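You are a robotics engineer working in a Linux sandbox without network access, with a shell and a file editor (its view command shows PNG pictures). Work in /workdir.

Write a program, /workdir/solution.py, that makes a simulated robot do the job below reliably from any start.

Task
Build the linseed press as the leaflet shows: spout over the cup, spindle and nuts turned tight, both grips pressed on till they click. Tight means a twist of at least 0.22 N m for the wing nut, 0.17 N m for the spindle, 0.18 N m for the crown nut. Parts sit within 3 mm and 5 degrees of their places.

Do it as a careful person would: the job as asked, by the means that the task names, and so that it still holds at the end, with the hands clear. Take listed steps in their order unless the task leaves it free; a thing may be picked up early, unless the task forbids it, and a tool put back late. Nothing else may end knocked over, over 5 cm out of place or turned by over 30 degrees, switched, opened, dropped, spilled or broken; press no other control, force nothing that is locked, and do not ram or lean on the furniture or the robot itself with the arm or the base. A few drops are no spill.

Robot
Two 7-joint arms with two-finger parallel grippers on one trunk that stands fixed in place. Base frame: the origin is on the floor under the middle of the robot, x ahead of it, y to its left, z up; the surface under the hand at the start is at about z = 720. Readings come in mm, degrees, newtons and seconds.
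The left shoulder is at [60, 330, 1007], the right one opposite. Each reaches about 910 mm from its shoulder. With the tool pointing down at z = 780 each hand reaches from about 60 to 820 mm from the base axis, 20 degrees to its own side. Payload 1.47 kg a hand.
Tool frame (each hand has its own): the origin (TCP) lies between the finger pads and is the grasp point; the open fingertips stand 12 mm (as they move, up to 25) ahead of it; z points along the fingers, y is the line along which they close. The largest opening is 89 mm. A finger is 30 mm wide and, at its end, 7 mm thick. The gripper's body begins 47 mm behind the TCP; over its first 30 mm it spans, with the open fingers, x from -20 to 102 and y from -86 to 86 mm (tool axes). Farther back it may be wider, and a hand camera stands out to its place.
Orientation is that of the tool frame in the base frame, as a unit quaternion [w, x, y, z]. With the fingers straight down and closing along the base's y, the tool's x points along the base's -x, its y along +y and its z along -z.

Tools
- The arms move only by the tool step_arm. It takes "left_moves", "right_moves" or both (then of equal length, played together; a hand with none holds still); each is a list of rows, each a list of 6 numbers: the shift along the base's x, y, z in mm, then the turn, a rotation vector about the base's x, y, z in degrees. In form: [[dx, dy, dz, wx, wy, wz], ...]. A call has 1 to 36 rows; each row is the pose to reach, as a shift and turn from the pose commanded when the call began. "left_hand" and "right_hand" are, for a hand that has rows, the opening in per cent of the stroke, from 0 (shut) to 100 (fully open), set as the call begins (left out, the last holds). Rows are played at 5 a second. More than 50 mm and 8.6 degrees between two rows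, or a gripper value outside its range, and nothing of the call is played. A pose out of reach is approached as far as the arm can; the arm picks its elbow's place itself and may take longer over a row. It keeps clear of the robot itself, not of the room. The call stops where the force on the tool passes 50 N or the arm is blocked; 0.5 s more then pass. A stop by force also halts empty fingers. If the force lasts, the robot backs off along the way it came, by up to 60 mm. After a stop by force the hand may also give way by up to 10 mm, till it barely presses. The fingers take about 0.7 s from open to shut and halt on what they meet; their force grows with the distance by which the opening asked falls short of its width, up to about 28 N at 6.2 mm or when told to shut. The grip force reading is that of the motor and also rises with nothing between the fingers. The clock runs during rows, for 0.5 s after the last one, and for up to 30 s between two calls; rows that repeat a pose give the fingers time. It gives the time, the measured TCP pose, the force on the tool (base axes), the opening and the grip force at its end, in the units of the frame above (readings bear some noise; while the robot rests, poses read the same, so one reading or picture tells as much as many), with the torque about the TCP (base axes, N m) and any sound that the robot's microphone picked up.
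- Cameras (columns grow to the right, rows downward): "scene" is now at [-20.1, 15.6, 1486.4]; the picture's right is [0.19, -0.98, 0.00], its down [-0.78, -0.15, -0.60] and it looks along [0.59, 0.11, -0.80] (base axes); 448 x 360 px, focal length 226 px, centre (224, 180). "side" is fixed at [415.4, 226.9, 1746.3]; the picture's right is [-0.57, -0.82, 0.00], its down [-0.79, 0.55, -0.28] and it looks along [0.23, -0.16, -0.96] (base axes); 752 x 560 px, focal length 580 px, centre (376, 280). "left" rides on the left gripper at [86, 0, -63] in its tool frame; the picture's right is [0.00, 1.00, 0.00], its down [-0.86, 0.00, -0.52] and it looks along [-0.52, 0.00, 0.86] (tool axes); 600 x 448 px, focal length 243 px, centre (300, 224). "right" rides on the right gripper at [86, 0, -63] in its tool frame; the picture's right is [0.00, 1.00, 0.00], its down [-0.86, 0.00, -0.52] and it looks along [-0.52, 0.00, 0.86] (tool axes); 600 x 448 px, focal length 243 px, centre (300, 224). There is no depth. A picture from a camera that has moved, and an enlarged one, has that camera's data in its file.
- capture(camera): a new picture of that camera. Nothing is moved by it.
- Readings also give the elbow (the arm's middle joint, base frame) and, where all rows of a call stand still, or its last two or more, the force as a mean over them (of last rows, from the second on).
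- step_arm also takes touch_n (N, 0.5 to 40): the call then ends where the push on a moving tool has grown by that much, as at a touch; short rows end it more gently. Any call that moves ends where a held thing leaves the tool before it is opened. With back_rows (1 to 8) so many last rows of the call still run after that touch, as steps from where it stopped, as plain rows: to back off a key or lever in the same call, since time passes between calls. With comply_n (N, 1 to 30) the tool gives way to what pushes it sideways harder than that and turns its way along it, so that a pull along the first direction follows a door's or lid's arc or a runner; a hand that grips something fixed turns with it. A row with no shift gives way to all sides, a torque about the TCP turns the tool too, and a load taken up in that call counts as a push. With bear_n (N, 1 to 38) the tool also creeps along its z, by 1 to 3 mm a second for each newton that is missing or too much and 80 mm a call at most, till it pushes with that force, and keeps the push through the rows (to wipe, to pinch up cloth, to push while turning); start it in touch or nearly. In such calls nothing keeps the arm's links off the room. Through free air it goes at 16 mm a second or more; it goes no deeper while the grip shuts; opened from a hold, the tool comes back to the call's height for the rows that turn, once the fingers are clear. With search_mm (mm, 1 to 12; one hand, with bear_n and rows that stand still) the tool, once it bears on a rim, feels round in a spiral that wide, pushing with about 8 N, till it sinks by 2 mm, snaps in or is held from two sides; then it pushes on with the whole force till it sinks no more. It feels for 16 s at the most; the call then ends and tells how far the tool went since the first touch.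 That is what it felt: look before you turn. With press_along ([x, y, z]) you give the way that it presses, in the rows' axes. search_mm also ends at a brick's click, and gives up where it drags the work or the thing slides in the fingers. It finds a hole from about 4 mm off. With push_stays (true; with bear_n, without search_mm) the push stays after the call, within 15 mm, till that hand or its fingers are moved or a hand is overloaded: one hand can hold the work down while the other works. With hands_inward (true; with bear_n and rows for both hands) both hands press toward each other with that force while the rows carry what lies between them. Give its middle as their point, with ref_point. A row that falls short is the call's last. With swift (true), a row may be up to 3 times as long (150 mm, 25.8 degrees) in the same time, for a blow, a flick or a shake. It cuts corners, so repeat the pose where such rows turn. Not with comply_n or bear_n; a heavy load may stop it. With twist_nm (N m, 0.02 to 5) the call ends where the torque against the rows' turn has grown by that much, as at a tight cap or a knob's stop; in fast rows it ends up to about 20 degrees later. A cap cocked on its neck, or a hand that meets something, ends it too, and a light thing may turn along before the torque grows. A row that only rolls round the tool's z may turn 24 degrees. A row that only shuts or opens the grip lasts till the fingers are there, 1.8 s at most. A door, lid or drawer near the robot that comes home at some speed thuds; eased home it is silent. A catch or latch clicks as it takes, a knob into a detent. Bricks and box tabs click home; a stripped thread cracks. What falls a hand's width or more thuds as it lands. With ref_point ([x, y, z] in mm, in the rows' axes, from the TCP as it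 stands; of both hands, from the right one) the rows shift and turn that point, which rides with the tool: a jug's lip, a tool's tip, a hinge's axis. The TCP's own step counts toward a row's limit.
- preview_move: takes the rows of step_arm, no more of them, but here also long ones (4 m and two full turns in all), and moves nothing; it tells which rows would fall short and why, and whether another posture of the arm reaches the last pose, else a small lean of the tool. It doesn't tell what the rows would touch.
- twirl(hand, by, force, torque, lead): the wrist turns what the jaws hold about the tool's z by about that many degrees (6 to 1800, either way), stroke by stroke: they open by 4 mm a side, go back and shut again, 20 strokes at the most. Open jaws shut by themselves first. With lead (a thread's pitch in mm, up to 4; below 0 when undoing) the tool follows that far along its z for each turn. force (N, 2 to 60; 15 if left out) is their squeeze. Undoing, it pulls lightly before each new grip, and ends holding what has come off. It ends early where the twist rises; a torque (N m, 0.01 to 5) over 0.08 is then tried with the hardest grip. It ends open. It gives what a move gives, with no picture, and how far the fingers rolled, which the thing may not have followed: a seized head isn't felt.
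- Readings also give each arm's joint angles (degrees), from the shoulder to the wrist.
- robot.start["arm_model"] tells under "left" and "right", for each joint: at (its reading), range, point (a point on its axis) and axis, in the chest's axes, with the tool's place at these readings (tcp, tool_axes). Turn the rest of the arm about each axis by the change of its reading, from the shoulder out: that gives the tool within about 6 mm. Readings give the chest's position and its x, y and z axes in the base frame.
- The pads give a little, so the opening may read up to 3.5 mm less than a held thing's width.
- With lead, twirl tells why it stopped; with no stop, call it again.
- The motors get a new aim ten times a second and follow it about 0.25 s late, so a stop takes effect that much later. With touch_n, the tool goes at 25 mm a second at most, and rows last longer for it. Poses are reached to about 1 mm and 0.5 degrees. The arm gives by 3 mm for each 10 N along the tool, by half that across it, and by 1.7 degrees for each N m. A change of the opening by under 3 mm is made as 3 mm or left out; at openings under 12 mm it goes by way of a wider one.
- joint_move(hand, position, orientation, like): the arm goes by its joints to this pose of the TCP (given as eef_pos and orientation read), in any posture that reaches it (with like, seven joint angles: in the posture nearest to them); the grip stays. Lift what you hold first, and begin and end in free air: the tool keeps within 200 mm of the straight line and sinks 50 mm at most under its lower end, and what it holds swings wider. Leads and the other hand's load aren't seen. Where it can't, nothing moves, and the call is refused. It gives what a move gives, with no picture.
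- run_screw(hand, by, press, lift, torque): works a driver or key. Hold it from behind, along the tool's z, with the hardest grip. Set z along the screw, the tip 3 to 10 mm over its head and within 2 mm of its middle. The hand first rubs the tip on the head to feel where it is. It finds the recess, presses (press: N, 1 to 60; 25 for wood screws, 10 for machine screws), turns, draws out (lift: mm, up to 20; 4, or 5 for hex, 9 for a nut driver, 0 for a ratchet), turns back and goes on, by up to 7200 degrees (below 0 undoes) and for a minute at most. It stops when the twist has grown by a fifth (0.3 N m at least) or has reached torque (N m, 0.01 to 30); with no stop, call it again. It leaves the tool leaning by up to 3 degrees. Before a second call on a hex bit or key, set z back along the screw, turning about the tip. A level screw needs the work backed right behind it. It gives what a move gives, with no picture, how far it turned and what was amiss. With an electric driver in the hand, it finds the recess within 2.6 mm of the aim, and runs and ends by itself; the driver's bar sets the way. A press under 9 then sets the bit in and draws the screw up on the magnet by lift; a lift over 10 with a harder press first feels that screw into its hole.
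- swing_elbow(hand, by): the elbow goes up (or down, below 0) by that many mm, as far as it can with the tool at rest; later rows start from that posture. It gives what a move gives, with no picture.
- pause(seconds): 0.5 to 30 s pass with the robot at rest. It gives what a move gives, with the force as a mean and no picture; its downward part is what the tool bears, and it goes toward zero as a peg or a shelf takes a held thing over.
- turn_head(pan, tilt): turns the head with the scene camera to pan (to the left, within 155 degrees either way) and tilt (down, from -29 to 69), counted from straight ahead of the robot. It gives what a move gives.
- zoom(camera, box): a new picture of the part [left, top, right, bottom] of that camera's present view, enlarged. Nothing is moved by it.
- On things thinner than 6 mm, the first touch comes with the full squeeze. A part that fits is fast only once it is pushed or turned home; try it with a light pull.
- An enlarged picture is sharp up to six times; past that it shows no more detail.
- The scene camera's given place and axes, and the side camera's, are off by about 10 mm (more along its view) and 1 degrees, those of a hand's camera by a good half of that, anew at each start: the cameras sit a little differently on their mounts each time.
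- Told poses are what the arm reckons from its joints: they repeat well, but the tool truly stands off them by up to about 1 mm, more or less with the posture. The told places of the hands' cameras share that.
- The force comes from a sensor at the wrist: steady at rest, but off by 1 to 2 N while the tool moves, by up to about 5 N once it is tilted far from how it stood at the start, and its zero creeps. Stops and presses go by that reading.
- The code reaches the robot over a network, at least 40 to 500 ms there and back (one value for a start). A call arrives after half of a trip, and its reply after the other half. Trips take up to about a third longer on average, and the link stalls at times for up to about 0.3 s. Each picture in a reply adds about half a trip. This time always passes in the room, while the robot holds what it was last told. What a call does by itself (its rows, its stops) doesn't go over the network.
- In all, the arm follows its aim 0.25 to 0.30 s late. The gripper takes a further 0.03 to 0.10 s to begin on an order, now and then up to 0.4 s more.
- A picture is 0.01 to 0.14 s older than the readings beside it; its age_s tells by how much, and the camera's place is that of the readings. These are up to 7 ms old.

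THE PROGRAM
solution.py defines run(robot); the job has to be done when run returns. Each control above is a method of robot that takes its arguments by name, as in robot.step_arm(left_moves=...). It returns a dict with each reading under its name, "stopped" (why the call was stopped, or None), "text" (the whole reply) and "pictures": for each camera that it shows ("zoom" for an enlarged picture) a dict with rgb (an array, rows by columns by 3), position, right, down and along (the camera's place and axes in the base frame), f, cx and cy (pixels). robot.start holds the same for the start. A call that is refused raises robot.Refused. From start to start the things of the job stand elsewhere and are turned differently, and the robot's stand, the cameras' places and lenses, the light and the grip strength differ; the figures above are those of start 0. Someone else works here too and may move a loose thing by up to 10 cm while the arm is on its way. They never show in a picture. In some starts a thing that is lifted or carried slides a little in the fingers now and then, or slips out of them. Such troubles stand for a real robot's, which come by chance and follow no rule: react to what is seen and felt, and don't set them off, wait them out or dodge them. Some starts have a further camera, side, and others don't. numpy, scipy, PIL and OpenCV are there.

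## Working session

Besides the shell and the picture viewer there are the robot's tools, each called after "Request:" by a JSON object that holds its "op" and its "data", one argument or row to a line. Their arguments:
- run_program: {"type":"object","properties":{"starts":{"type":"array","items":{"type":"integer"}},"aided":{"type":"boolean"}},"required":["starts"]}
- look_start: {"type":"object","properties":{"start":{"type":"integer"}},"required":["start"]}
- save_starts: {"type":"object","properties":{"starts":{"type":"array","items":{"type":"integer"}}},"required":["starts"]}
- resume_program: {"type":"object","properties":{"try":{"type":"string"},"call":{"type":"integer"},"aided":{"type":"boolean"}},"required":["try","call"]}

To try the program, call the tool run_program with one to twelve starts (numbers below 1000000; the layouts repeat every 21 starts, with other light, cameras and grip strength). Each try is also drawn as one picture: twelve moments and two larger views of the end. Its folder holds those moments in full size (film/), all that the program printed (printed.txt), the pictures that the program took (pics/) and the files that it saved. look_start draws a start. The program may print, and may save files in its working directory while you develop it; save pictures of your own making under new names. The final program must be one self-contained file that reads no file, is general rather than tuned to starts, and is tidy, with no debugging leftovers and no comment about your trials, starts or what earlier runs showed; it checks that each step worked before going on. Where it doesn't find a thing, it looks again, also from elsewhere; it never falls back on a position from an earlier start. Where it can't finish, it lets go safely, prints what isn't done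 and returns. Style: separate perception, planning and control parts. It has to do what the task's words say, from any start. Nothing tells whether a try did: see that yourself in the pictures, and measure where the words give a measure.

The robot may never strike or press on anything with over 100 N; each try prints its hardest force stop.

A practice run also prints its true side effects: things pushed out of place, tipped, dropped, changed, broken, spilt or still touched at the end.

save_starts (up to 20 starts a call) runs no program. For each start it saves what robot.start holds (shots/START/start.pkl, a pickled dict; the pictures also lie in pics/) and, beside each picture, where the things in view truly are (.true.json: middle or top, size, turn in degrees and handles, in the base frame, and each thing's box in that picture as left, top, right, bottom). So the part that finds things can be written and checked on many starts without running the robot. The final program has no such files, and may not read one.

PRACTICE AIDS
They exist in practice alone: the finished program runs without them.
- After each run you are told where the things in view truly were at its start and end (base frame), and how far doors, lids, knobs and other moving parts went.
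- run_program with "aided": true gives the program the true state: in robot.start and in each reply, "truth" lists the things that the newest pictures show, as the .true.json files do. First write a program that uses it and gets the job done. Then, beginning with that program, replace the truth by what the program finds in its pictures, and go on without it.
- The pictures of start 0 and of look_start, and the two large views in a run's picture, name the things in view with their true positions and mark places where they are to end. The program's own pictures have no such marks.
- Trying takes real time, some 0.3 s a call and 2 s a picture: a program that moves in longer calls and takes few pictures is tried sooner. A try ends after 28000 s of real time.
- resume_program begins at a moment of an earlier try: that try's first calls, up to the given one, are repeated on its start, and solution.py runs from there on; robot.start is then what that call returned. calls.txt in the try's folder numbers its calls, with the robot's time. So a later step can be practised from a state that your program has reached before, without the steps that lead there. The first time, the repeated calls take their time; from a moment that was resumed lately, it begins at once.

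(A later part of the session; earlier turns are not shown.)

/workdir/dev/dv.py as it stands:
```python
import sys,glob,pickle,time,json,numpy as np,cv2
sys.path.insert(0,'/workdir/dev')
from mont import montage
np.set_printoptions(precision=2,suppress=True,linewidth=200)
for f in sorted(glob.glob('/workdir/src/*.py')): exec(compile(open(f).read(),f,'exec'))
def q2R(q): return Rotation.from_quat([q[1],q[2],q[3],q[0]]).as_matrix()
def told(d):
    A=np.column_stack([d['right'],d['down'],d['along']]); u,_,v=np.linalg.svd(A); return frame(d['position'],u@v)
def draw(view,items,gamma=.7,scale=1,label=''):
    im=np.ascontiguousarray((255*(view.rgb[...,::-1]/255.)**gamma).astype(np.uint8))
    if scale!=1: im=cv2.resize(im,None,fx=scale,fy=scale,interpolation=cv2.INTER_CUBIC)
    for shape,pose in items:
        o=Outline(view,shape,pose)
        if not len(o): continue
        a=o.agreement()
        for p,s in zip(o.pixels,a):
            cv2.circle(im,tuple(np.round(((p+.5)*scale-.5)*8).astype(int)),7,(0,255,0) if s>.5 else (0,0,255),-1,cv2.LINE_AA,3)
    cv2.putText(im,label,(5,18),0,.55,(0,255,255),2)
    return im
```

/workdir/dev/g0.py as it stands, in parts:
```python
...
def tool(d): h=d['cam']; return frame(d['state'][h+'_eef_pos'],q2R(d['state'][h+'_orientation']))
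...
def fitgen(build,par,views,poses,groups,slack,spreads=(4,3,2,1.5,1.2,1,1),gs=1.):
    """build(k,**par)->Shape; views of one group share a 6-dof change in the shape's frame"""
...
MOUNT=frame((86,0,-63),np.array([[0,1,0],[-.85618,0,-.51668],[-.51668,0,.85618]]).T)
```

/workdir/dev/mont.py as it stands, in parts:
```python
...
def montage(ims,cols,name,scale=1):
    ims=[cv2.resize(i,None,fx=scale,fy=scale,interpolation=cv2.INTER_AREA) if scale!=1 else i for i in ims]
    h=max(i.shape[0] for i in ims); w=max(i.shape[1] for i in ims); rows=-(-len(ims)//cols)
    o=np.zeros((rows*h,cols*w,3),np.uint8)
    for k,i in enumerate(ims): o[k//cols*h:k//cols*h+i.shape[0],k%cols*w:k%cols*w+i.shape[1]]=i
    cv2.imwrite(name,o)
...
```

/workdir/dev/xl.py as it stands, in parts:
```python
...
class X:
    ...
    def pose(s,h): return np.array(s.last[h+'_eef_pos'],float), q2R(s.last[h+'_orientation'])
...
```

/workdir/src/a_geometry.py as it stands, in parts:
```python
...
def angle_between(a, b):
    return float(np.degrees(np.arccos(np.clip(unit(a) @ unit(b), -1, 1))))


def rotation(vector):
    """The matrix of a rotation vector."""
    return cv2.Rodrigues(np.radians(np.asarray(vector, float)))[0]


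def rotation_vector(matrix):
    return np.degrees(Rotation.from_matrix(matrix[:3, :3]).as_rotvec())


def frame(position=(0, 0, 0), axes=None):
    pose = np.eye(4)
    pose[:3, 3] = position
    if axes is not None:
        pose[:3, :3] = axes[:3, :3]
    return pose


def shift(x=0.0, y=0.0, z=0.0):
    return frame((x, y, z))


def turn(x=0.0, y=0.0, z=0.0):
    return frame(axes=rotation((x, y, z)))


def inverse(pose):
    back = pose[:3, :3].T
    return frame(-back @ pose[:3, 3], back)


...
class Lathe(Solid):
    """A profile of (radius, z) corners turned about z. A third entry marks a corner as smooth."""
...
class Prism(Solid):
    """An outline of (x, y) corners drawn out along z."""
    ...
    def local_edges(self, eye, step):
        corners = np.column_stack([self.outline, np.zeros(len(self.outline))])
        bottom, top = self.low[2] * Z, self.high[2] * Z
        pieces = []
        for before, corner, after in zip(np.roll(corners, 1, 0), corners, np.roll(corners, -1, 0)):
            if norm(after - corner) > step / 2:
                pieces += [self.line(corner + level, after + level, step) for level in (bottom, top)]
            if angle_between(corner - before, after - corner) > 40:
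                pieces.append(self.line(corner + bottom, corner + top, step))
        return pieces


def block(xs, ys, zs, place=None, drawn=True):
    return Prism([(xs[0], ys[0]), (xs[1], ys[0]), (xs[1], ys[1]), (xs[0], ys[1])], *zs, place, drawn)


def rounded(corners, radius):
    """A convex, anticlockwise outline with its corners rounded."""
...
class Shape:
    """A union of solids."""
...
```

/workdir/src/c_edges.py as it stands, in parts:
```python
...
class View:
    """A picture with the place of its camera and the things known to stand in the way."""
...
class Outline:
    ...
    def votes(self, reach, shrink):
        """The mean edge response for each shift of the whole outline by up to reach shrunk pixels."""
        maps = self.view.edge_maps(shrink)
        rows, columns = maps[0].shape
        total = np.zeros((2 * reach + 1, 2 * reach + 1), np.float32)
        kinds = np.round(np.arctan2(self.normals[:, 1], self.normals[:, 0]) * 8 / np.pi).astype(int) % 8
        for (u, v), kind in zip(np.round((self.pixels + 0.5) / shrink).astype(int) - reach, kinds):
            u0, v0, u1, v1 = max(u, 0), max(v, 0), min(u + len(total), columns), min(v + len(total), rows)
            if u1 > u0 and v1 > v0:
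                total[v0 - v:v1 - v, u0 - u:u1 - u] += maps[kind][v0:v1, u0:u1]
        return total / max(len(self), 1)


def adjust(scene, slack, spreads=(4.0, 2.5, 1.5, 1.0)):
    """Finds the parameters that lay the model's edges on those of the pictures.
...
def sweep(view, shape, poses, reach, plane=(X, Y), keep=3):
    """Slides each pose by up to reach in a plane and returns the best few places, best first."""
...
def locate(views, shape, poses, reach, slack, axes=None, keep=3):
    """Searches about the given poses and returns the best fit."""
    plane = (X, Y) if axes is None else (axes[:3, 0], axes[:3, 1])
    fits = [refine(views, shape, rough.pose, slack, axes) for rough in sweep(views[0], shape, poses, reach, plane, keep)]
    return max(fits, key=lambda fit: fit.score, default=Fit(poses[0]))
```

View /tmp/a.png

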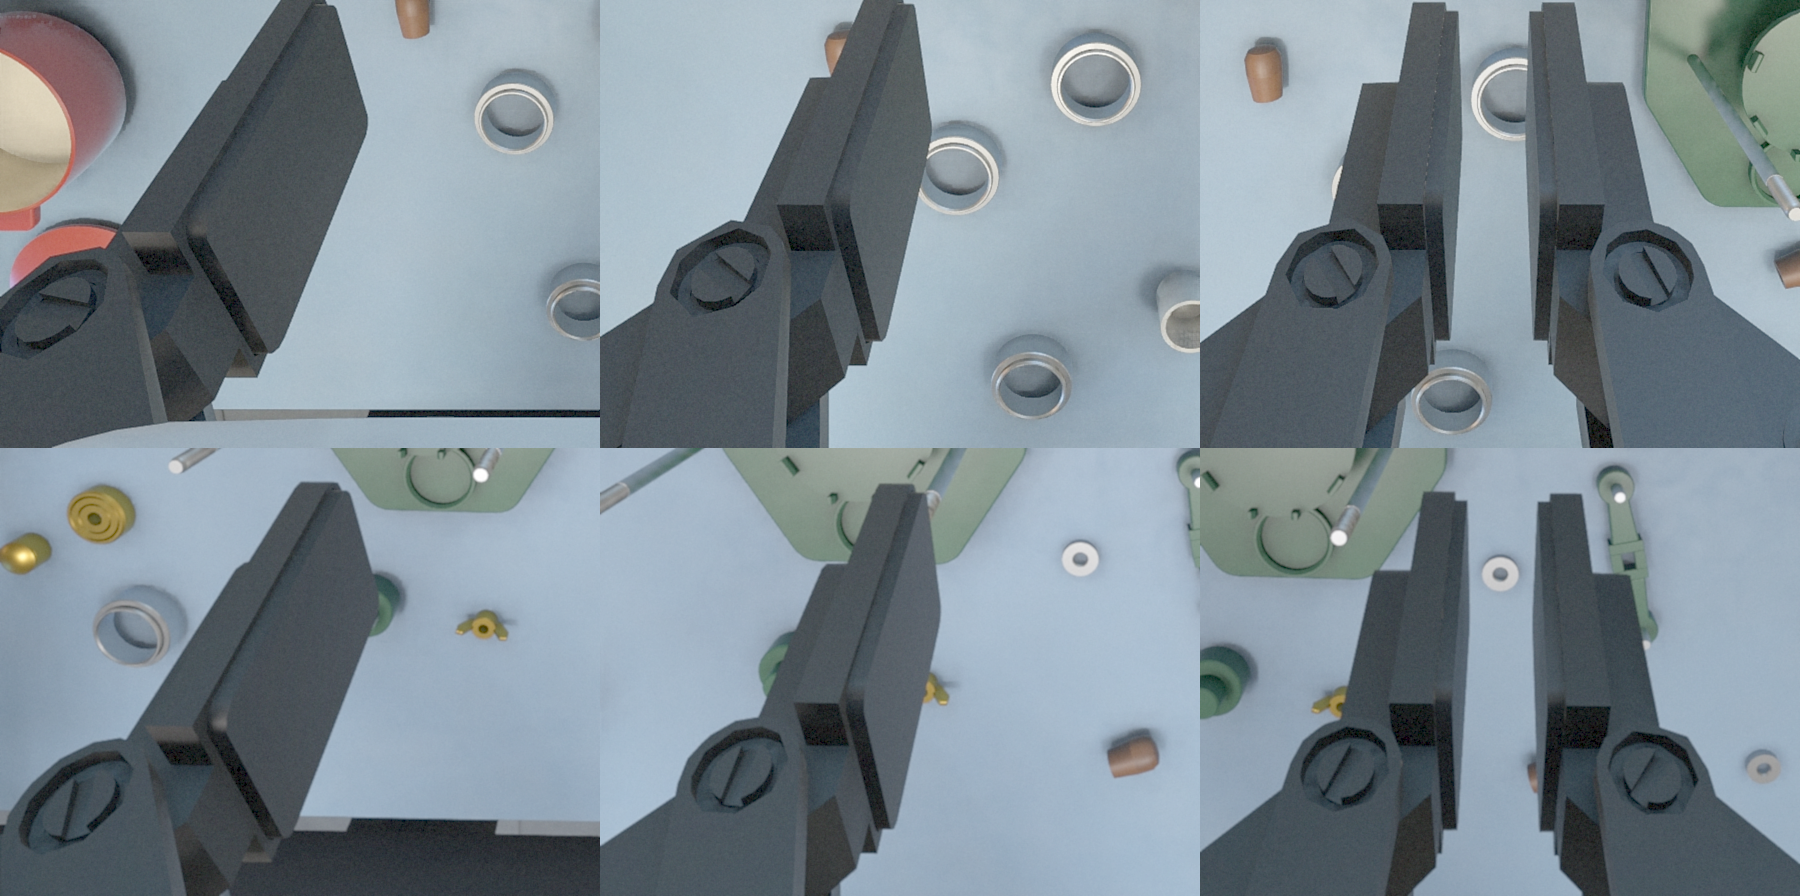

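```bash
cd /workdir; python - <<'E'
import re
s=open('src/a_geometry.py').read()
s=s.replace("""            if angle_between(corner - before, after - corner) > 40:
                pieces.append""","""            facing = [np.cross(side, eye - corner)[2] > 0 for side in (corner - before, after - corner)]
            if facing[0] != facing[1] or angle_between(corner - before, after - corner) > 40:
                pieces.append""")
open('src/a_geometry.py','w').write(s)
s=open('src/c_edges.py').read()
s=s.replace("""        for (u, v), kind in zip(np.round((self.pixels + 0.5) / shrink).astype(int) - reach, kinds):""","""        weights = (np.bincount(kinds)[kinds] + 3.0) ** -0.5
        corners = np.round((self.pixels + 0.5) / shrink).astype(int) - reach
        for (u, v), kind, weight in zip(corners, kinds, weights / weights.sum()):""")
s=s.replace("""+= maps[kind][v0:v1, u0:u1]
        return total / max(len(self), 1)""","""+= weight * maps[kind][v0:v1, u0:u1]
        return total""")
open('src/c_edges.py','w').write(s)
E
cat > /tmp/f2.py <<'E'
exec(open('/workdir/dev/g0.py').read())
def tip(w): return np.sqrt(55**2-(w/2-9)**2)-30.04
def fingers(w,gap=0,pt=2,px=14.7,pz0=1.7,pz1=39,pr=2.8,t=7,X0=15.8,z1=40,r=4.3,bx=8,bt=14,bz=9.6,dz=0):
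    out=[]
    for s in (0,180):
        F=turn(z=s)@shift(0,w/2+gap,tip(w)+dz*(w/88))@turn(x=90)  # local x=x, y=z, z=-y
        out.append(Prism(rounded([(-px,-pz1),(px,-pz1),(px,-pz0),(-px,-pz0)],pr),-pt,0,F))
        R=rounded([(-X0,-z1),(X0,-z1),(X0,0),(-X0,0)],r)
        out.append(Prism([(-X0,-z1),(X0,-z1)]+R[10:],-t,-pt,F))
        out.append(block((-bx,bx),(-40,-bz),(-bt,-t),F))
        out.append(block((-12,12),(-50,-33),(-25,-7.5),F,drawn=False))
    return Shape(*out)
if __name__=='__main__':
  V=[];W=[];P=[];G=[];keys=[]
  for s in (0,1,2,3,4,5,6,7,11,12):
    L=pickle.load(open(f'/workdir/runs/011_start{s}/log.pkl','rb'))
    for h in ('left','right'):
        t0=time.time()
        ds=[d for d in L if d['tag'].startswith('fing '+h)]; ws=[d['state'][h+'_gripper_width'] for d in ds]
        vs=[View(d,MOUNT) for d in ds]; shs=[fingers(w) for w in ws]
        r=sweep(vs[-1],shs[-1],[frame(MOUNT[:3,2]*k) for k in (-9,-6,-3,0,3,6,9)],16,(MOUNT[:3,0],MOUNT[:3,1]),4)
        best=None; al=[]
        for f in r:
            def scene(x):
                p=f.pose@frame(x[:3],rotation(x[3:])); return [(v,v.camera,sh,p) for v,sh in zip(vs,shs)]
            x,sc,n=adjust(scene,[4,4,4,1,1,1],(10,7,5,3,2,1.5,1)); al.append(sc)
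            if best is None or sc>best[0]: best=(sc,f.pose@frame(x[:3],rotation(x[3:])))
        print(s,h,np.array(al),best[1][:3,3],rotation_vector(best[1]),round(time.time()-t0,1))
        V+=vs;W+=ws;P+=[best[1]]*5;G+=[len(keys)]*5;keys.append((s,h))
  pickle.dump(dict(zip(keys,P[::5])),open('/tmp/fing.pkl','wb'))
  montage([draw(V[k],[(fingers(W[k]),P[k])],.45) for k in (10,12,14,35,37,39)],3,'/tmp/a.png')
E
python /tmp/f2.py
```

```text
0 left [0.72 0.73 0.72 0.58] [ 0.53  0.18 -2.6 ] [-0.19  0.5   0.04] 1.3
0 right [0.77 0.77 0.76 0.55] [-1.88  2.56 -8.27] [ 0.32 -0.09 -0.34] 1.1
1 left [0.72 0.72 0.49 0.72] [ 4.06 -1.03  5.28] [-0.03  0.04  0.2 ] 1.2
1 right [0.76 0.78 0.78 0.78] [-2.63  3.31 -6.47] [ 0.31  0.76 -0.07] 1.1
2 left [0.75 0.75 0.61 0.75] [ 2.05  0.68 -3.38] [-0.15 -0.07 -0.11] 1.2
2 right [0.76 0.77 0.76 0.78] [-1.29  2.68 -4.  ] [-0.61  0.75 -0.72] 1.1
3 left [0.75 0.74 0.47 0.59] [  0.33  -3.96 -10.  ] [0.06 0.66 0.18] 1.1
3 right [0.7 0.7 0.7 0.7] [-2.81  0.03  3.55] [-0.69 -0.39  0.4 ] 1.2
4 left [0.69 0.69 0.69 0.52] [ 2.78 -2.68 -1.85] [-0.14 -0.36 -0.17] 1.3
4 right [0.71 0.72 0.71 0.58] [0.03 5.14 3.72] [ 0.23  0.11 -0.22] 1.3
5 left [0.73 0.73 0.74 0.52] [ 3.07 -1.41  3.1 ] [ 0.53  0.08 -0.09] 1.3
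5 right [0.76 0.76 0.76 0.54] [ 0.86  0.26 -6.61] [ 0.7   0.4  -0.27] 1.2
6 left [0.67 0.67 0.67 0.48] [-1.39 -0.66  6.45] [-0.31 -0.06  0.04] 1.3
6 right [0.73 0.74 0.73 0.59] [ 0.8  -4.8  -3.33] [ 0.11  0.21 -0.11] 1.3
7 left [0.72 0.72 0.72 0.56] [ 1.91 -5.18  3.66] [ 0.29 -0.14  0.  ] 1.3
7 right [0.45 0.21 0.28 0.24] [ 9.92 -5.06 -8.46] [-0.03  0.85  0.9 ] 1.2
11 left [0.71 0.71 0.71 0.55] [0.91 1.17 0.05] [ 0.39 -0.28  0.12] 1.3
11 right [0.71 0.71 0.71 0.71] [-0.01 -3.45 -1.07] [ 0.4   0.69 -0.43] 1.2
12 left [0.72 0.72 0.73 0.51] [-1.79 -2.34  3.23] [-0.19 -0.06 -0.28] 1.2
12 right [0.75 0.75 0.75 0.55] [-7.26 -0.47  5.33] [-0.13  0.55 -0.19] 1.3
```

View /tmp/a.png

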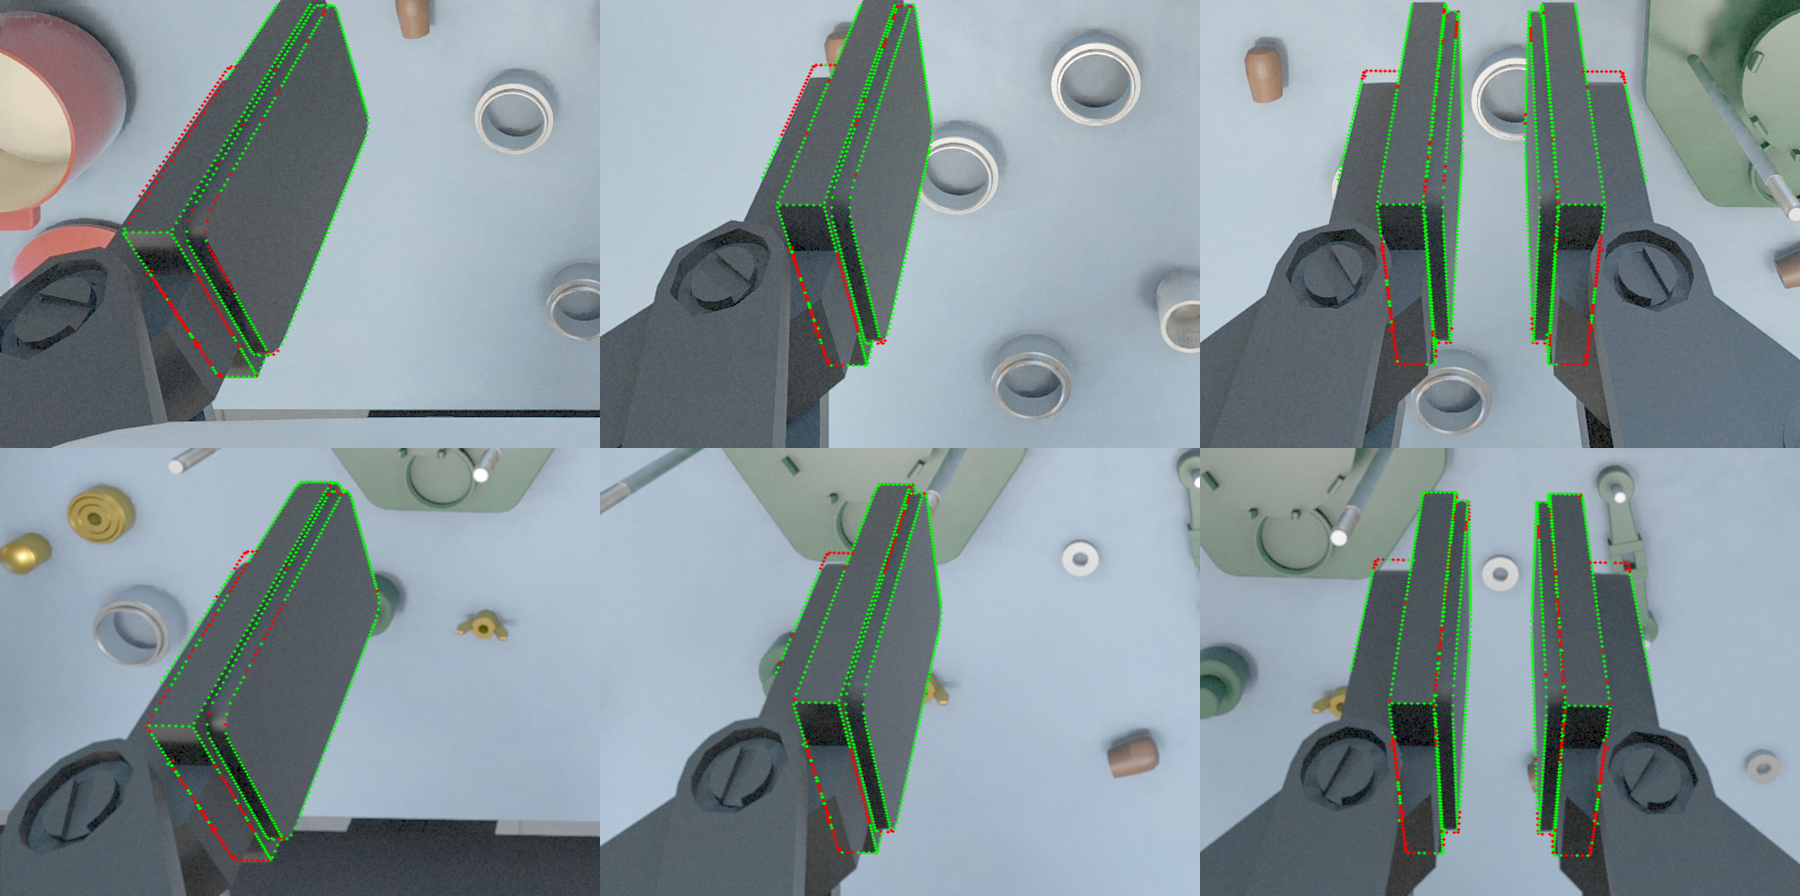

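```bash
cd /workdir; cat > /tmp/f3.py <<'E'
exec(open('/workdir/dev/g0.py').read())
def tip(w): return np.sqrt(55**2-(w/2-9)**2)-30.04
def fingers(w,gap=0,pt=2,px=14.7,pz0=1.7,pz1=39,pr=2.8,t=7,X0=15.8,z1=40,r=4.3,bx=8,bt=14,bz=11.3,dz=0):
    out=[]
    for s in (0,180):
        F=turn(z=s)@shift(0,w/2+gap,tip(w)+dz*(w/88))@turn(x=90)  # local x=x, y=z, z=-y
        out.append(Prism(rounded([(-px,-pz1),(px,-pz1),(px,-pz0),(-px,-pz0)],pr),-pt,0,F))
        R=rounded([(-X0,-z1),(X0,-z1),(X0,0),(-X0,0)],r)
        out.append(Prism([(-X0,-z1),(X0,-z1)]+R[10:],-t,-pt,F))
        out.append(block((-bx,bx),(-40,-bz),(-bt,-t),F))
        out.append(block((-12,12),(-50,-33),(-25,-7.5),F,drawn=False))
        out.append(block((-8,8),(-50,-40.5),(-25,-3),F,drawn=False))
    return Shape(*out)
if __name__=='__main__':
  F=pickle.load(open('/tmp/fing.pkl','rb')); del F[7,'right']
  V=[];W=[];P=[];G=[];keys=[]
  for s in (0,1,2,3,4,5,6,7):
    L=pickle.load(open(f'/workdir/runs/011_start{s}/log.pkl','rb'))
    for h in ('left','right'):
        if (s,h) not in F: continue
        ds=[d for d in L if d['tag'].startswith('fing '+h)]; ws=[d['state'][h+'_gripper_width'] for d in ds]
        V+=[View(d,MOUNT) for d in ds];W+=ws;P+=[F[s,h]]*5;G+=[len(keys)]*5;keys.append((s,h))
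  print(W[::5],W[2::5],W[4::5])
  par,P=fitgen(lambda k,**p:fingers(W[k],**p),dict(gap=0,pt=2,px=14.7,pz0=1.7,pz1=39,pr=2.8,t=7,X0=15.8,z1=40,r=4.3,bx=8,bt=14,bz=11.3,dz=0),V,P,G,[3,3,3,1,1,1],(4,3,2,1.5,1,1))
  for k,p in zip(keys,P[::5]): print(k,p[:3,3],rotation_vector(p))
  print(np.mean([np.r_[p[:3,3],rotation_vector(p)] for p in P[::5]],0))
  pickle.dump((par,dict(zip(keys,P[::5]))),open('/tmp/fing2.pkl','wb'))
E
time python /tmp/f3.py
cat > /tmp/b1.py <<'E'
exec(open('/tmp/f3.py').read().split("if __name__")[0])
par,F=pickle.load(open('/tmp/fing2.pkl','rb'))
def base(rx=68,rz=182,rr=4,cz=180,cr=3,w=98,y1=58,y2=-30,x3=50,y3=-108,cr2=14,top=12,ch=1,pr=48,pz=50,pz0=46,sy=-80,si=22,so=25.5,sz=17):
    o=[(-w,y1),(-w,y2),(-x3,y3),(x3,y3),(w,y2),(w,y1)]
    return Shape(Prism(rounded(o,cr2),0,top),
      *[Lathe([(0,10),(rr,10,0),(rr,cz),(cr,rz),(0,rz)],shift(s*rx)) for s in (1,-1)],
      Lathe([(0,10),(20,10,0),(20,pz0,0),(pr,pz0),(pr,pz),(0,pz)]),
      Lathe([(si,top),(so,top),(so,sz),(si,sz)],shift(0,sy)))
B=base(); ims=[]; out={}
for s in range(8):
    L=pickle.load(open(f'/workdir/runs/011_start{s}/log.pkl','rb'))
    t=[t for t in pickle.load(open(f'/workdir/shots/{s}/start.pkl','rb'))['truth'] if t['name']=='press base'][0] if 0 else [t for d in L if d['truth'] for t in d['truth'] if t['name']=='press base'][-1]
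    P0=frame([*t['centre'][:2],720])@turn(z=t['yaw'])@shift(0,25,0)
    for h in ('left','right'):
        if (s,h) not in F: continue
        ds=[d for d in L if d['tag'].startswith('base '+h)]
        C=inverse(F[s,h])@MOUNT
        res=[]
        for d in ds:
            v=View(d,tool(d)@C); f=locate([v],B,[P0],8,[4,4,4,.01,.01,2]); res.append(np.r_[f.pose[:3,3]-P0[:3,3],yaw(f.pose)-t['yaw'],f.score]); out[s,h,d['tag'][-1]]=(d,C,f.pose)
            if s==3 and h=='left': ims.append(draw(v,[(B,f.pose)]))
        print(s,h,' '.join(str(np.round(r,1)) for r in res))
montage(ims,3,'/tmp/a.png'); pickle.dump(out,open('/tmp/bv.pkl','wb'))
E
python /tmp/b1.py
```

```text
[88.8, 88.8, 88.7, 88.7, 88.9, 88.9, 88.9, 88.9, 88.8, 88.8, 88.8, 88.8, 88.8, 88.8, 88.7] [48.8, 48.8, 48.8, 48.8, 48.9, 48.9, 49.0, 49.0, 48.8, 48.8, 48.8, 48.8, 48.8, 48.8, 48.8] [10.7, 10.7, 10.9, 10.9, 10.9, 10.9, 10.8, 10.8, 10.8, 10.8, 10.8, 10.8, 10.8, 10.8, 10.8]
gap=0.06 pt=2.04 px=14.65 pz0=1.55 pz1=38.94 pr=2.99 t=7.01 X0=15.80 z1=40.11 r=4.22 bx=7.69 bt=13.98 bz=11.54 dz=-0.12 | score 0.839
(0, 'left') [ 0.39  0.19 -2.41] [-0.2   0.29  0.02]
(0, 'right') [-2.01  2.57 -8.06] [ 0.34 -0.22 -0.3 ]
(1, 'left') [ 3.93 -1.03  5.5 ] [-0.03 -0.1   0.18]
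(1, 'right') [-2.77  3.32 -6.25] [ 0.33  0.63 -0.05]
(2, 'left') [ 1.91  0.69 -3.19] [-0.15 -0.25 -0.11]
(2, 'right') [-1.43  2.69 -3.74] [-0.61  0.59 -0.71]
(3, 'left') [ 0.2  -3.98 -9.8 ] [0.06 0.5  0.15]
(3, 'right') [-2.96  0.03  3.77] [-0.67 -0.49  0.43]
(4, 'left') [ 2.64 -2.69 -1.64] [-0.15 -0.49 -0.2 ]
(4, 'right') [-0.11  5.15  3.93] [ 0.25 -0.03 -0.18]
(5, 'left') [ 2.94 -1.41  3.31] [ 0.53 -0.04 -0.11]
(5, 'right') [ 0.71  0.26 -6.41] [ 0.72  0.23 -0.24]
(6, 'left') [-1.54 -0.67  6.66] [-0.32 -0.18  0.01]
(6, 'right') [ 0.66 -4.82 -3.15] [ 0.11 -0.   -0.11]
(7, 'left') [ 1.77 -5.2   3.88] [ 0.26 -0.26 -0.04]
[ 0.29 -0.33 -1.17  0.03  0.01 -0.08]
0 left [ 0.1  0.7  1.4 -0.   0.8] [-0.3  0.4  1.  -0.1  0.8] [-0.   0.3  1.3 -0.2  0.8] [ 0.6  0.4  1.4 -0.2  0.8] [ 0.2  0.   1.2 -0.1  0.8] [ 0.5  0.2  1.1 -0.2  0.8]
0 right [ 0.1  0.6  1.9 -0.1  0.8] [ 0.2  0.1  1.8 -0.3  0.8] [-0.   0.2  1.3 -0.   0.8] [-0.2  0.6  2.1 -0.2  0.8] [-0.2  0.5  2.  -0.   0.8] [0.3 1.  0.9 0.  0.7]
1 left [-0.2  0.1  0.6 -0.   0.8] [-0.1 -0.1  0.5  0.   0.8] [ 0.  -0.2  1.  -0.2  0.8] [-0.2 -0.   0.9 -0.1  0.8] [-0.3  0.5  0.5 -0.1  0.8] [-0.6  0.8 -0.2 -0.2  0.8]
1 right [-0.6  0.4  1.3 -0.   0.8] [-0.2  0.3  1.7  0.   0.8] [-0.6  0.5  0.9  0.1  0.8] [-0.4  0.7  1.7  0.1  0.8] [-0.3  0.5  1.4  0.   0.8] [ 0.1  1.2 -0.5  0.3  0.8]
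2 left [-0.1 -0.7  2.2  0.3  0.8] [ 0.3 -0.8  2.7  0.4  0.8] [ 0.4 -0.7  2.4  0.4  0.8] [-0.2 -0.7  1.9  0.2  0.8] [-0.1 -0.4  2.2  0.3  0.8] [-0.2 -1.6  2.6  0.   0.8]
2 right [-0.   0.2  1.4  0.2  0.8] [-0.1  0.   1.7  0.1  0.8] [-0.4  0.4  1.2  0.2  0.8] [-0.5  0.7  1.8  0.2  0.8] [-0.2  0.4  1.4  0.4  0.8] [0.9 1.4 0.2 0.8 0.7]
3 left [-0.  -0.3  1.5  0.4  0.8] [-0.  -0.3  1.4  0.2  0.8] [0.1 0.1 1.8 0.3 0.8] [ 0.  -0.1  1.5  0.2  0.8] [ 0.1 -0.1  1.3  0.4  0.8] [ 0.  -0.3  1.4 -0.   0.8]
3 right [ 0.2 -0.7  1.2  0.2  0.8] [-0.1 -0.8  1.2  0.1  0.8] [-0.  -0.7  0.9  0.3  0.8] [-0.1 -0.9  1.2  0.3  0.8] [-0.  -0.1  1.7  0.3  0.8] [ 1.  -0.3  1.   0.4  0.7]
4 left [0.2 0.3 1.3 0.  0.8] [0.  0.4 1.4 0.  0.7] [0.5 0.7 1.4 0.  0.8] [ 0.2  0.5  1.3 -0.1  0.8] [0.1 0.6 1.4 0.  0.8] [-0.1  0.3  1.2 -0.2  0.8]
4 right [0.1 0.3 0.4 0.  0.8] [-0.   0.1  1.2 -0.   0.8] [-0.2  0.3  0.3  0.1  0.8] [ 0.   0.2  0.7 -0.   0.8] [ 0.6 -0.2  1.1 -0.1  0.8] [ 1.5  0.  -0.5  0.3  0.8]
5 left [-0.7 -0.3  1.2 -0.3  0.8] [-0.4 -0.1  1.5 -0.3  0.8] [-0.8 -0.1  1.1 -0.4  0.8] [-0.7 -0.1  1.2 -0.4  0.8] [-0.9  0.   1.2 -0.4  0.8] [-0.2  0.   1.1 -0.6  0.8]
5 right [ 0.4 -0.2  1.6 -0.5  0.8] [-0.3  0.   1.4 -0.5  0.8] [ 0.2 -0.6  1.2 -0.5  0.8] [-0.  -0.1  1.9 -0.4  0.8] [-0.2 -0.3  1.5 -0.3  0.8] [ 0.5  0.2  0.7 -0.3  0.8]
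6 left [ 0.2  0.8  1.3 -0.5  0.8] [ 0.5  0.9  1.8 -0.5  0.8] [ 0.5  0.6  1.4 -0.5  0.8] [ 0.2  0.7  1.3 -0.5  0.8] [ 0.6  1.2  1.6 -0.4  0.8] [ 0.5  0.5  1.8 -0.5  0.8]
6 right [ 0.4 -0.2  1.5 -0.6  0.8] [ 0.3 -0.   1.7 -0.5  0.8] [ 0.3  0.3  1.3 -0.5  0.8] [ 0.6  0.3  2.2 -0.7  0.8] [ 0.4 -0.1  1.9 -0.5  0.8] [ 1.   0.9 -0.  -0.3  0.7]
7 left [-0.1 -0.2  1.2  0.1  0.8] [-0.2 -0.4  1.7  0.1  0.8] [-0.  -0.3  1.3  0.2  0.8] [-0.4  0.3  1.   0.1  0.8] [0.1 0.3 1.5 0.1 0.8] [-0.2 -0.1  0.9  0.   0.8]
real	0m57.686s
user	0m58.802s
sys	0m0.516s
```

View /tmp/a.png

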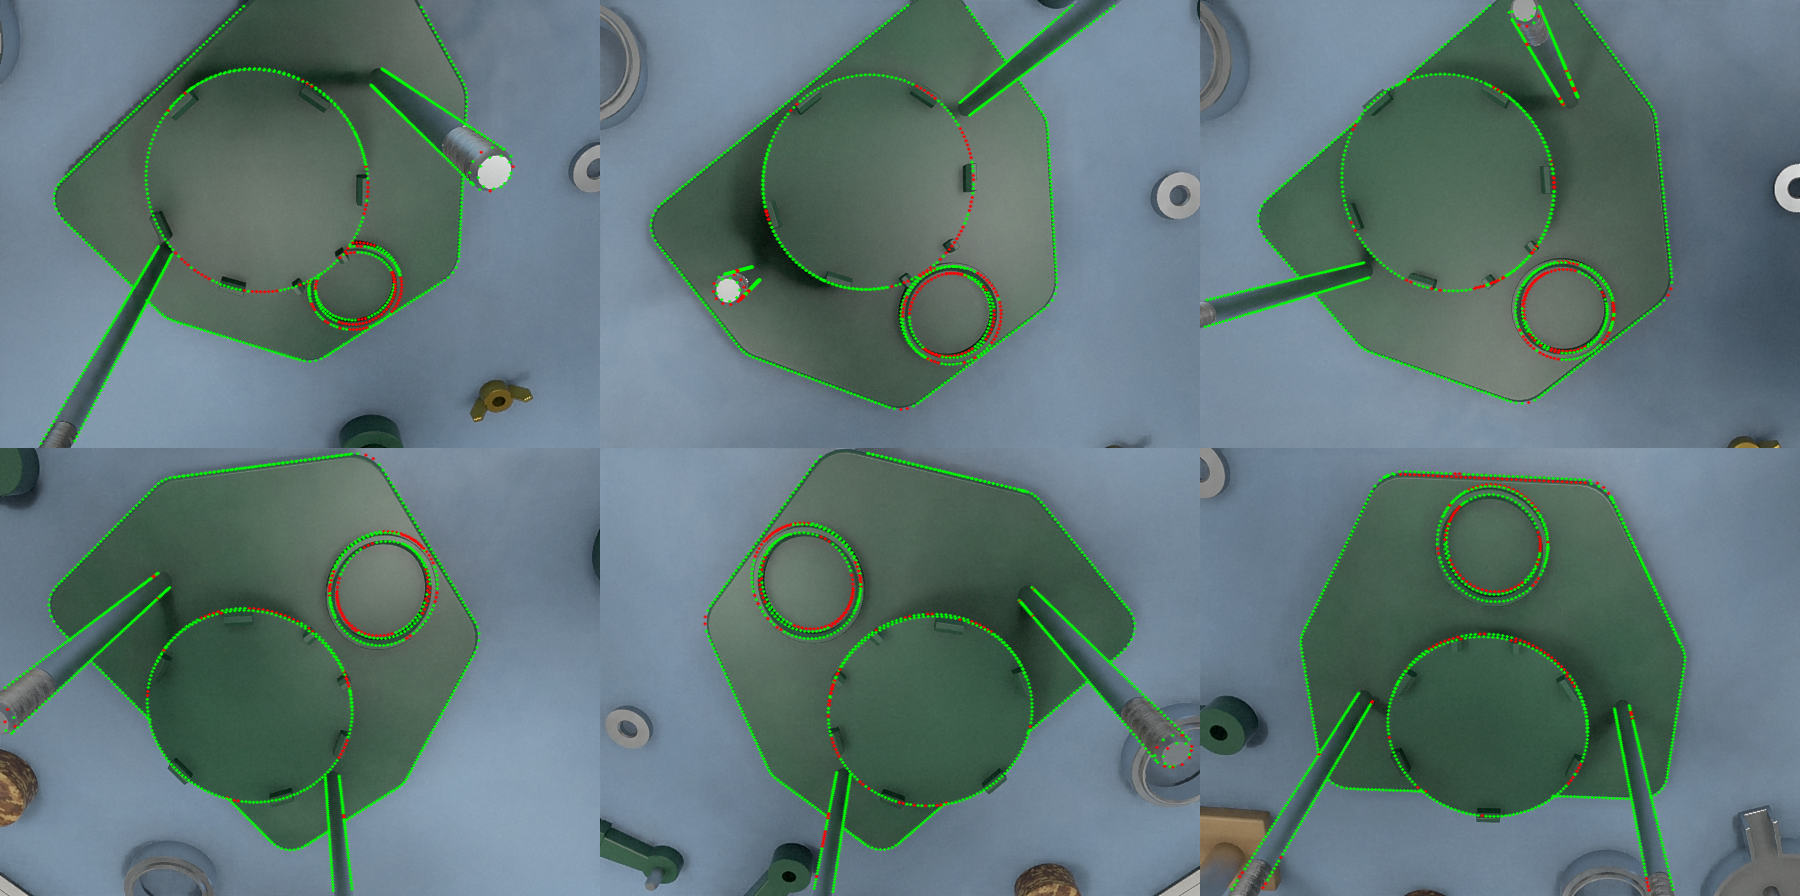

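```bash
cd /workdir; cat > /tmp/b2.py <<'E'
exec(open('/workdir/dev/g0.py').read())
D=pickle.load(open('/tmp/bv.pkl','rb')); keys=[k for k in D if k[2]!='5']
V=[View(D[k][0],tool(D[k][0])@D[k][1]) for k in keys]; TL=[tool(D[k][0]) for k in keys]
gk=sorted({k[:2] for k in keys}); G=[gk.index(k[:2]) for k in keys]
P=[D[(*k[:2],'0')][2] for k in keys]
def base(k,dx=0,dz=0,dp=0,rx=68,rz=182,rr=4,cz=180,cr=3,w=98,y1=58,y2=-30,x3=50,y3=-108,cr2=14,top=12,pr=48,pz=50,pz0=46,sy=-80,si=22,so=25.5,sz=17,si2=23):
    M=inverse(P[k])@TL[k]@shift(dx,0,dz)@turn(y=dp)@inverse(TL[k])@P[k]
    o=[(-w,y1),(-w,y2),(-x3,y3),(x3,y3),(w,y2),(w,y1)]
    return Shape(Prism(rounded(o,cr2),0,top,M),
      *[Lathe([(0,10),(rr,10,0),(rr,cz),(cr,rz),(0,rz)],M@shift(s*rx)) for s in (1,-1)],
      Lathe([(0,10),(20,10,0),(20,pz0,0),(pr,pz0),(pr,pz),(0,pz)],M),
      Lathe([(si,top),(so,top),(so,sz),(si2,sz)],M@shift(0,sy)))
import inspect
par={n:p.default for n,p in list(inspect.signature(base).parameters.items())[1:]}
par,Q=fitgen(base,par,V,P,G,[3,3,3,.05,.05,1],(3,2,1.5,1),gs=3)
print(np.array([q[2,3] for q in Q[::5]]))
E
time python /tmp/b2.py; python - <<'E'
import pickle
L=pickle.load(open('/workdir/runs/009_start0/log.pkl','rb'))
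print([(d['tag'],d['cam'][0]) for d in L])
E
```

```text
dx=-0.07 dz=-0.42 dp=0.06 rx=68.00 rz=180.09 rr=3.89 cz=177.90 cr=3.00 w=97.74 y1=57.75 y2=-29.80 x3=49.67 y3=-107.76 cr2=15.28 top=11.63 pr=47.96 pz=49.59 pz0=49.59 sy=-78.79 si=22.34 so=24.50 sz=16.23 si2=23.97 | score 0.763
[722.35 722.78 721.37 722.51 723.04 722.55 722.41 721.82 722.2  721.7  722.03 722.1  721.99 722.61 721.89]
[('base 30', 'l'), ('rodL 30', 'l'), ('rodR 30', 'l'), ('seat 30', 'l'), ('plat 30', 'l'), ('base 90', 'l'), ('rodL 90', 'l'), ('rodR 90', 'l'), ('seat 90', 'l'), ('plat 90', 'l'), ('base 150', 'l'), ('rodL 150', 'l'), ('rodR 150', 'l'), ('seat 150', 'l'), ('plat 150', 'l'), ('base 210', 'l'), ('rodL 210', 'l'), ('rodR 210', 'l'), ('seat 210', 'l'), ('plat 210', 'l'), ('base 270', 'l'), ('rodL 270', 'l'), ('rodR 270', 'l'), ('seat 270', 'l'), ('plat 270', 'l'), ('base 330', 'l'), ('rodL 330', 'l'), ('rodR 330', 'l'), ('seat 330', 'l'), ('plat 330', 'l'), ('cup 60', 'l'), ('cup 180', 'l'), ('cup 300', 'l'), ('plate 60', 'l'), ('plate 180', 'l'), ('plate 300', 'l'), ('pan 60', 'l'), ('pan 180', 'l'), ('pan 300', 'l'), ('ring 60', 'l'), ('ring 180', 'l'), ('ring 300', 'l'), ('nut 60', 'l'), ('nut 120', 'l'), ('nut 180', 'l'), ('grip 60', 'l'), ('grip 120', 'l'), ('grip 180', 'l'), ('grip 240', 'l'), ('grip 300', 'l'), ('bar 60', 'l'), ('bar 120', 'l'), ('bar 180', 'l'), ('bar 240', 'l'), ('bar 300', 'l'), ('washer 120', 'r'), ('washer 180', 'r'), ('washer 240', 'r'), ('spindle 60', 'r'), ('spindle 120', 'r'), ('spindle 180', 'r'), ('spindle 240', 'r'), ('spindle 300', 'r'), ('grip 60', 'r'), ('grip 120', 'r'), ('grip 180', 'r'), ('grip 240', 'r'), ('grip 300', 'r'), ('crown 60', 'r'), ('crown 180', 'r'), ('crown 300', 'r'), ('cross 60', 'r'), ('crossA 60', 'r'), ('crossM 60', 'r'), ('pillar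 60', 'r'), ('rack 60', 'r'), ('piston 60', 'r'), ('puck 60', 'r'), ('cross 180', 'r'), ('crossA 180', 'r'), ('crossM 180', 'r'), ('pillar 180', 'r'), ('rack 180', 'r'), ('puck 180', 'r'), ('cross 300', 'r'), ('crossA 300', 'r'), ('crossM 300', 'r'), ('pillar 300', 'r'), ('rack 300', 'r'), ('piston 300', 'r'), ('puck 300', 'r')]
real	0m33.357s
user	0m34.395s
sys	0m0.704s
```

```bash
cd /workdir; cat >> dev/g0.py <<'E'
FP=pickle.load(open('/workdir/dev/fing2.pkl','rb'))[1]
def cal(s,h): return shift(0,0,0.4)@inverse(FP[s,h])@MOUNT
def vw(t): d=T[t]; return View(d,tool(d)@cal(0,d['cam']))
E
cp /tmp/fing2.pkl /tmp/f3.py dev/; cat > /tmp/a.py <<'E'
exec(open('/workdir/dev/g0.py').read())
montage([draw(vw(t),[],.6,label=t) for t in ('spindle 120','spindle 240','spindle 300','grip 120','gripR 240','crown 60','crossM 180','crossA 60','cross 300','pillar 180','rack 300','piston 300')],3,'/tmp/a.png')
E
python /tmp/a.py
```

```text
(no output)
```

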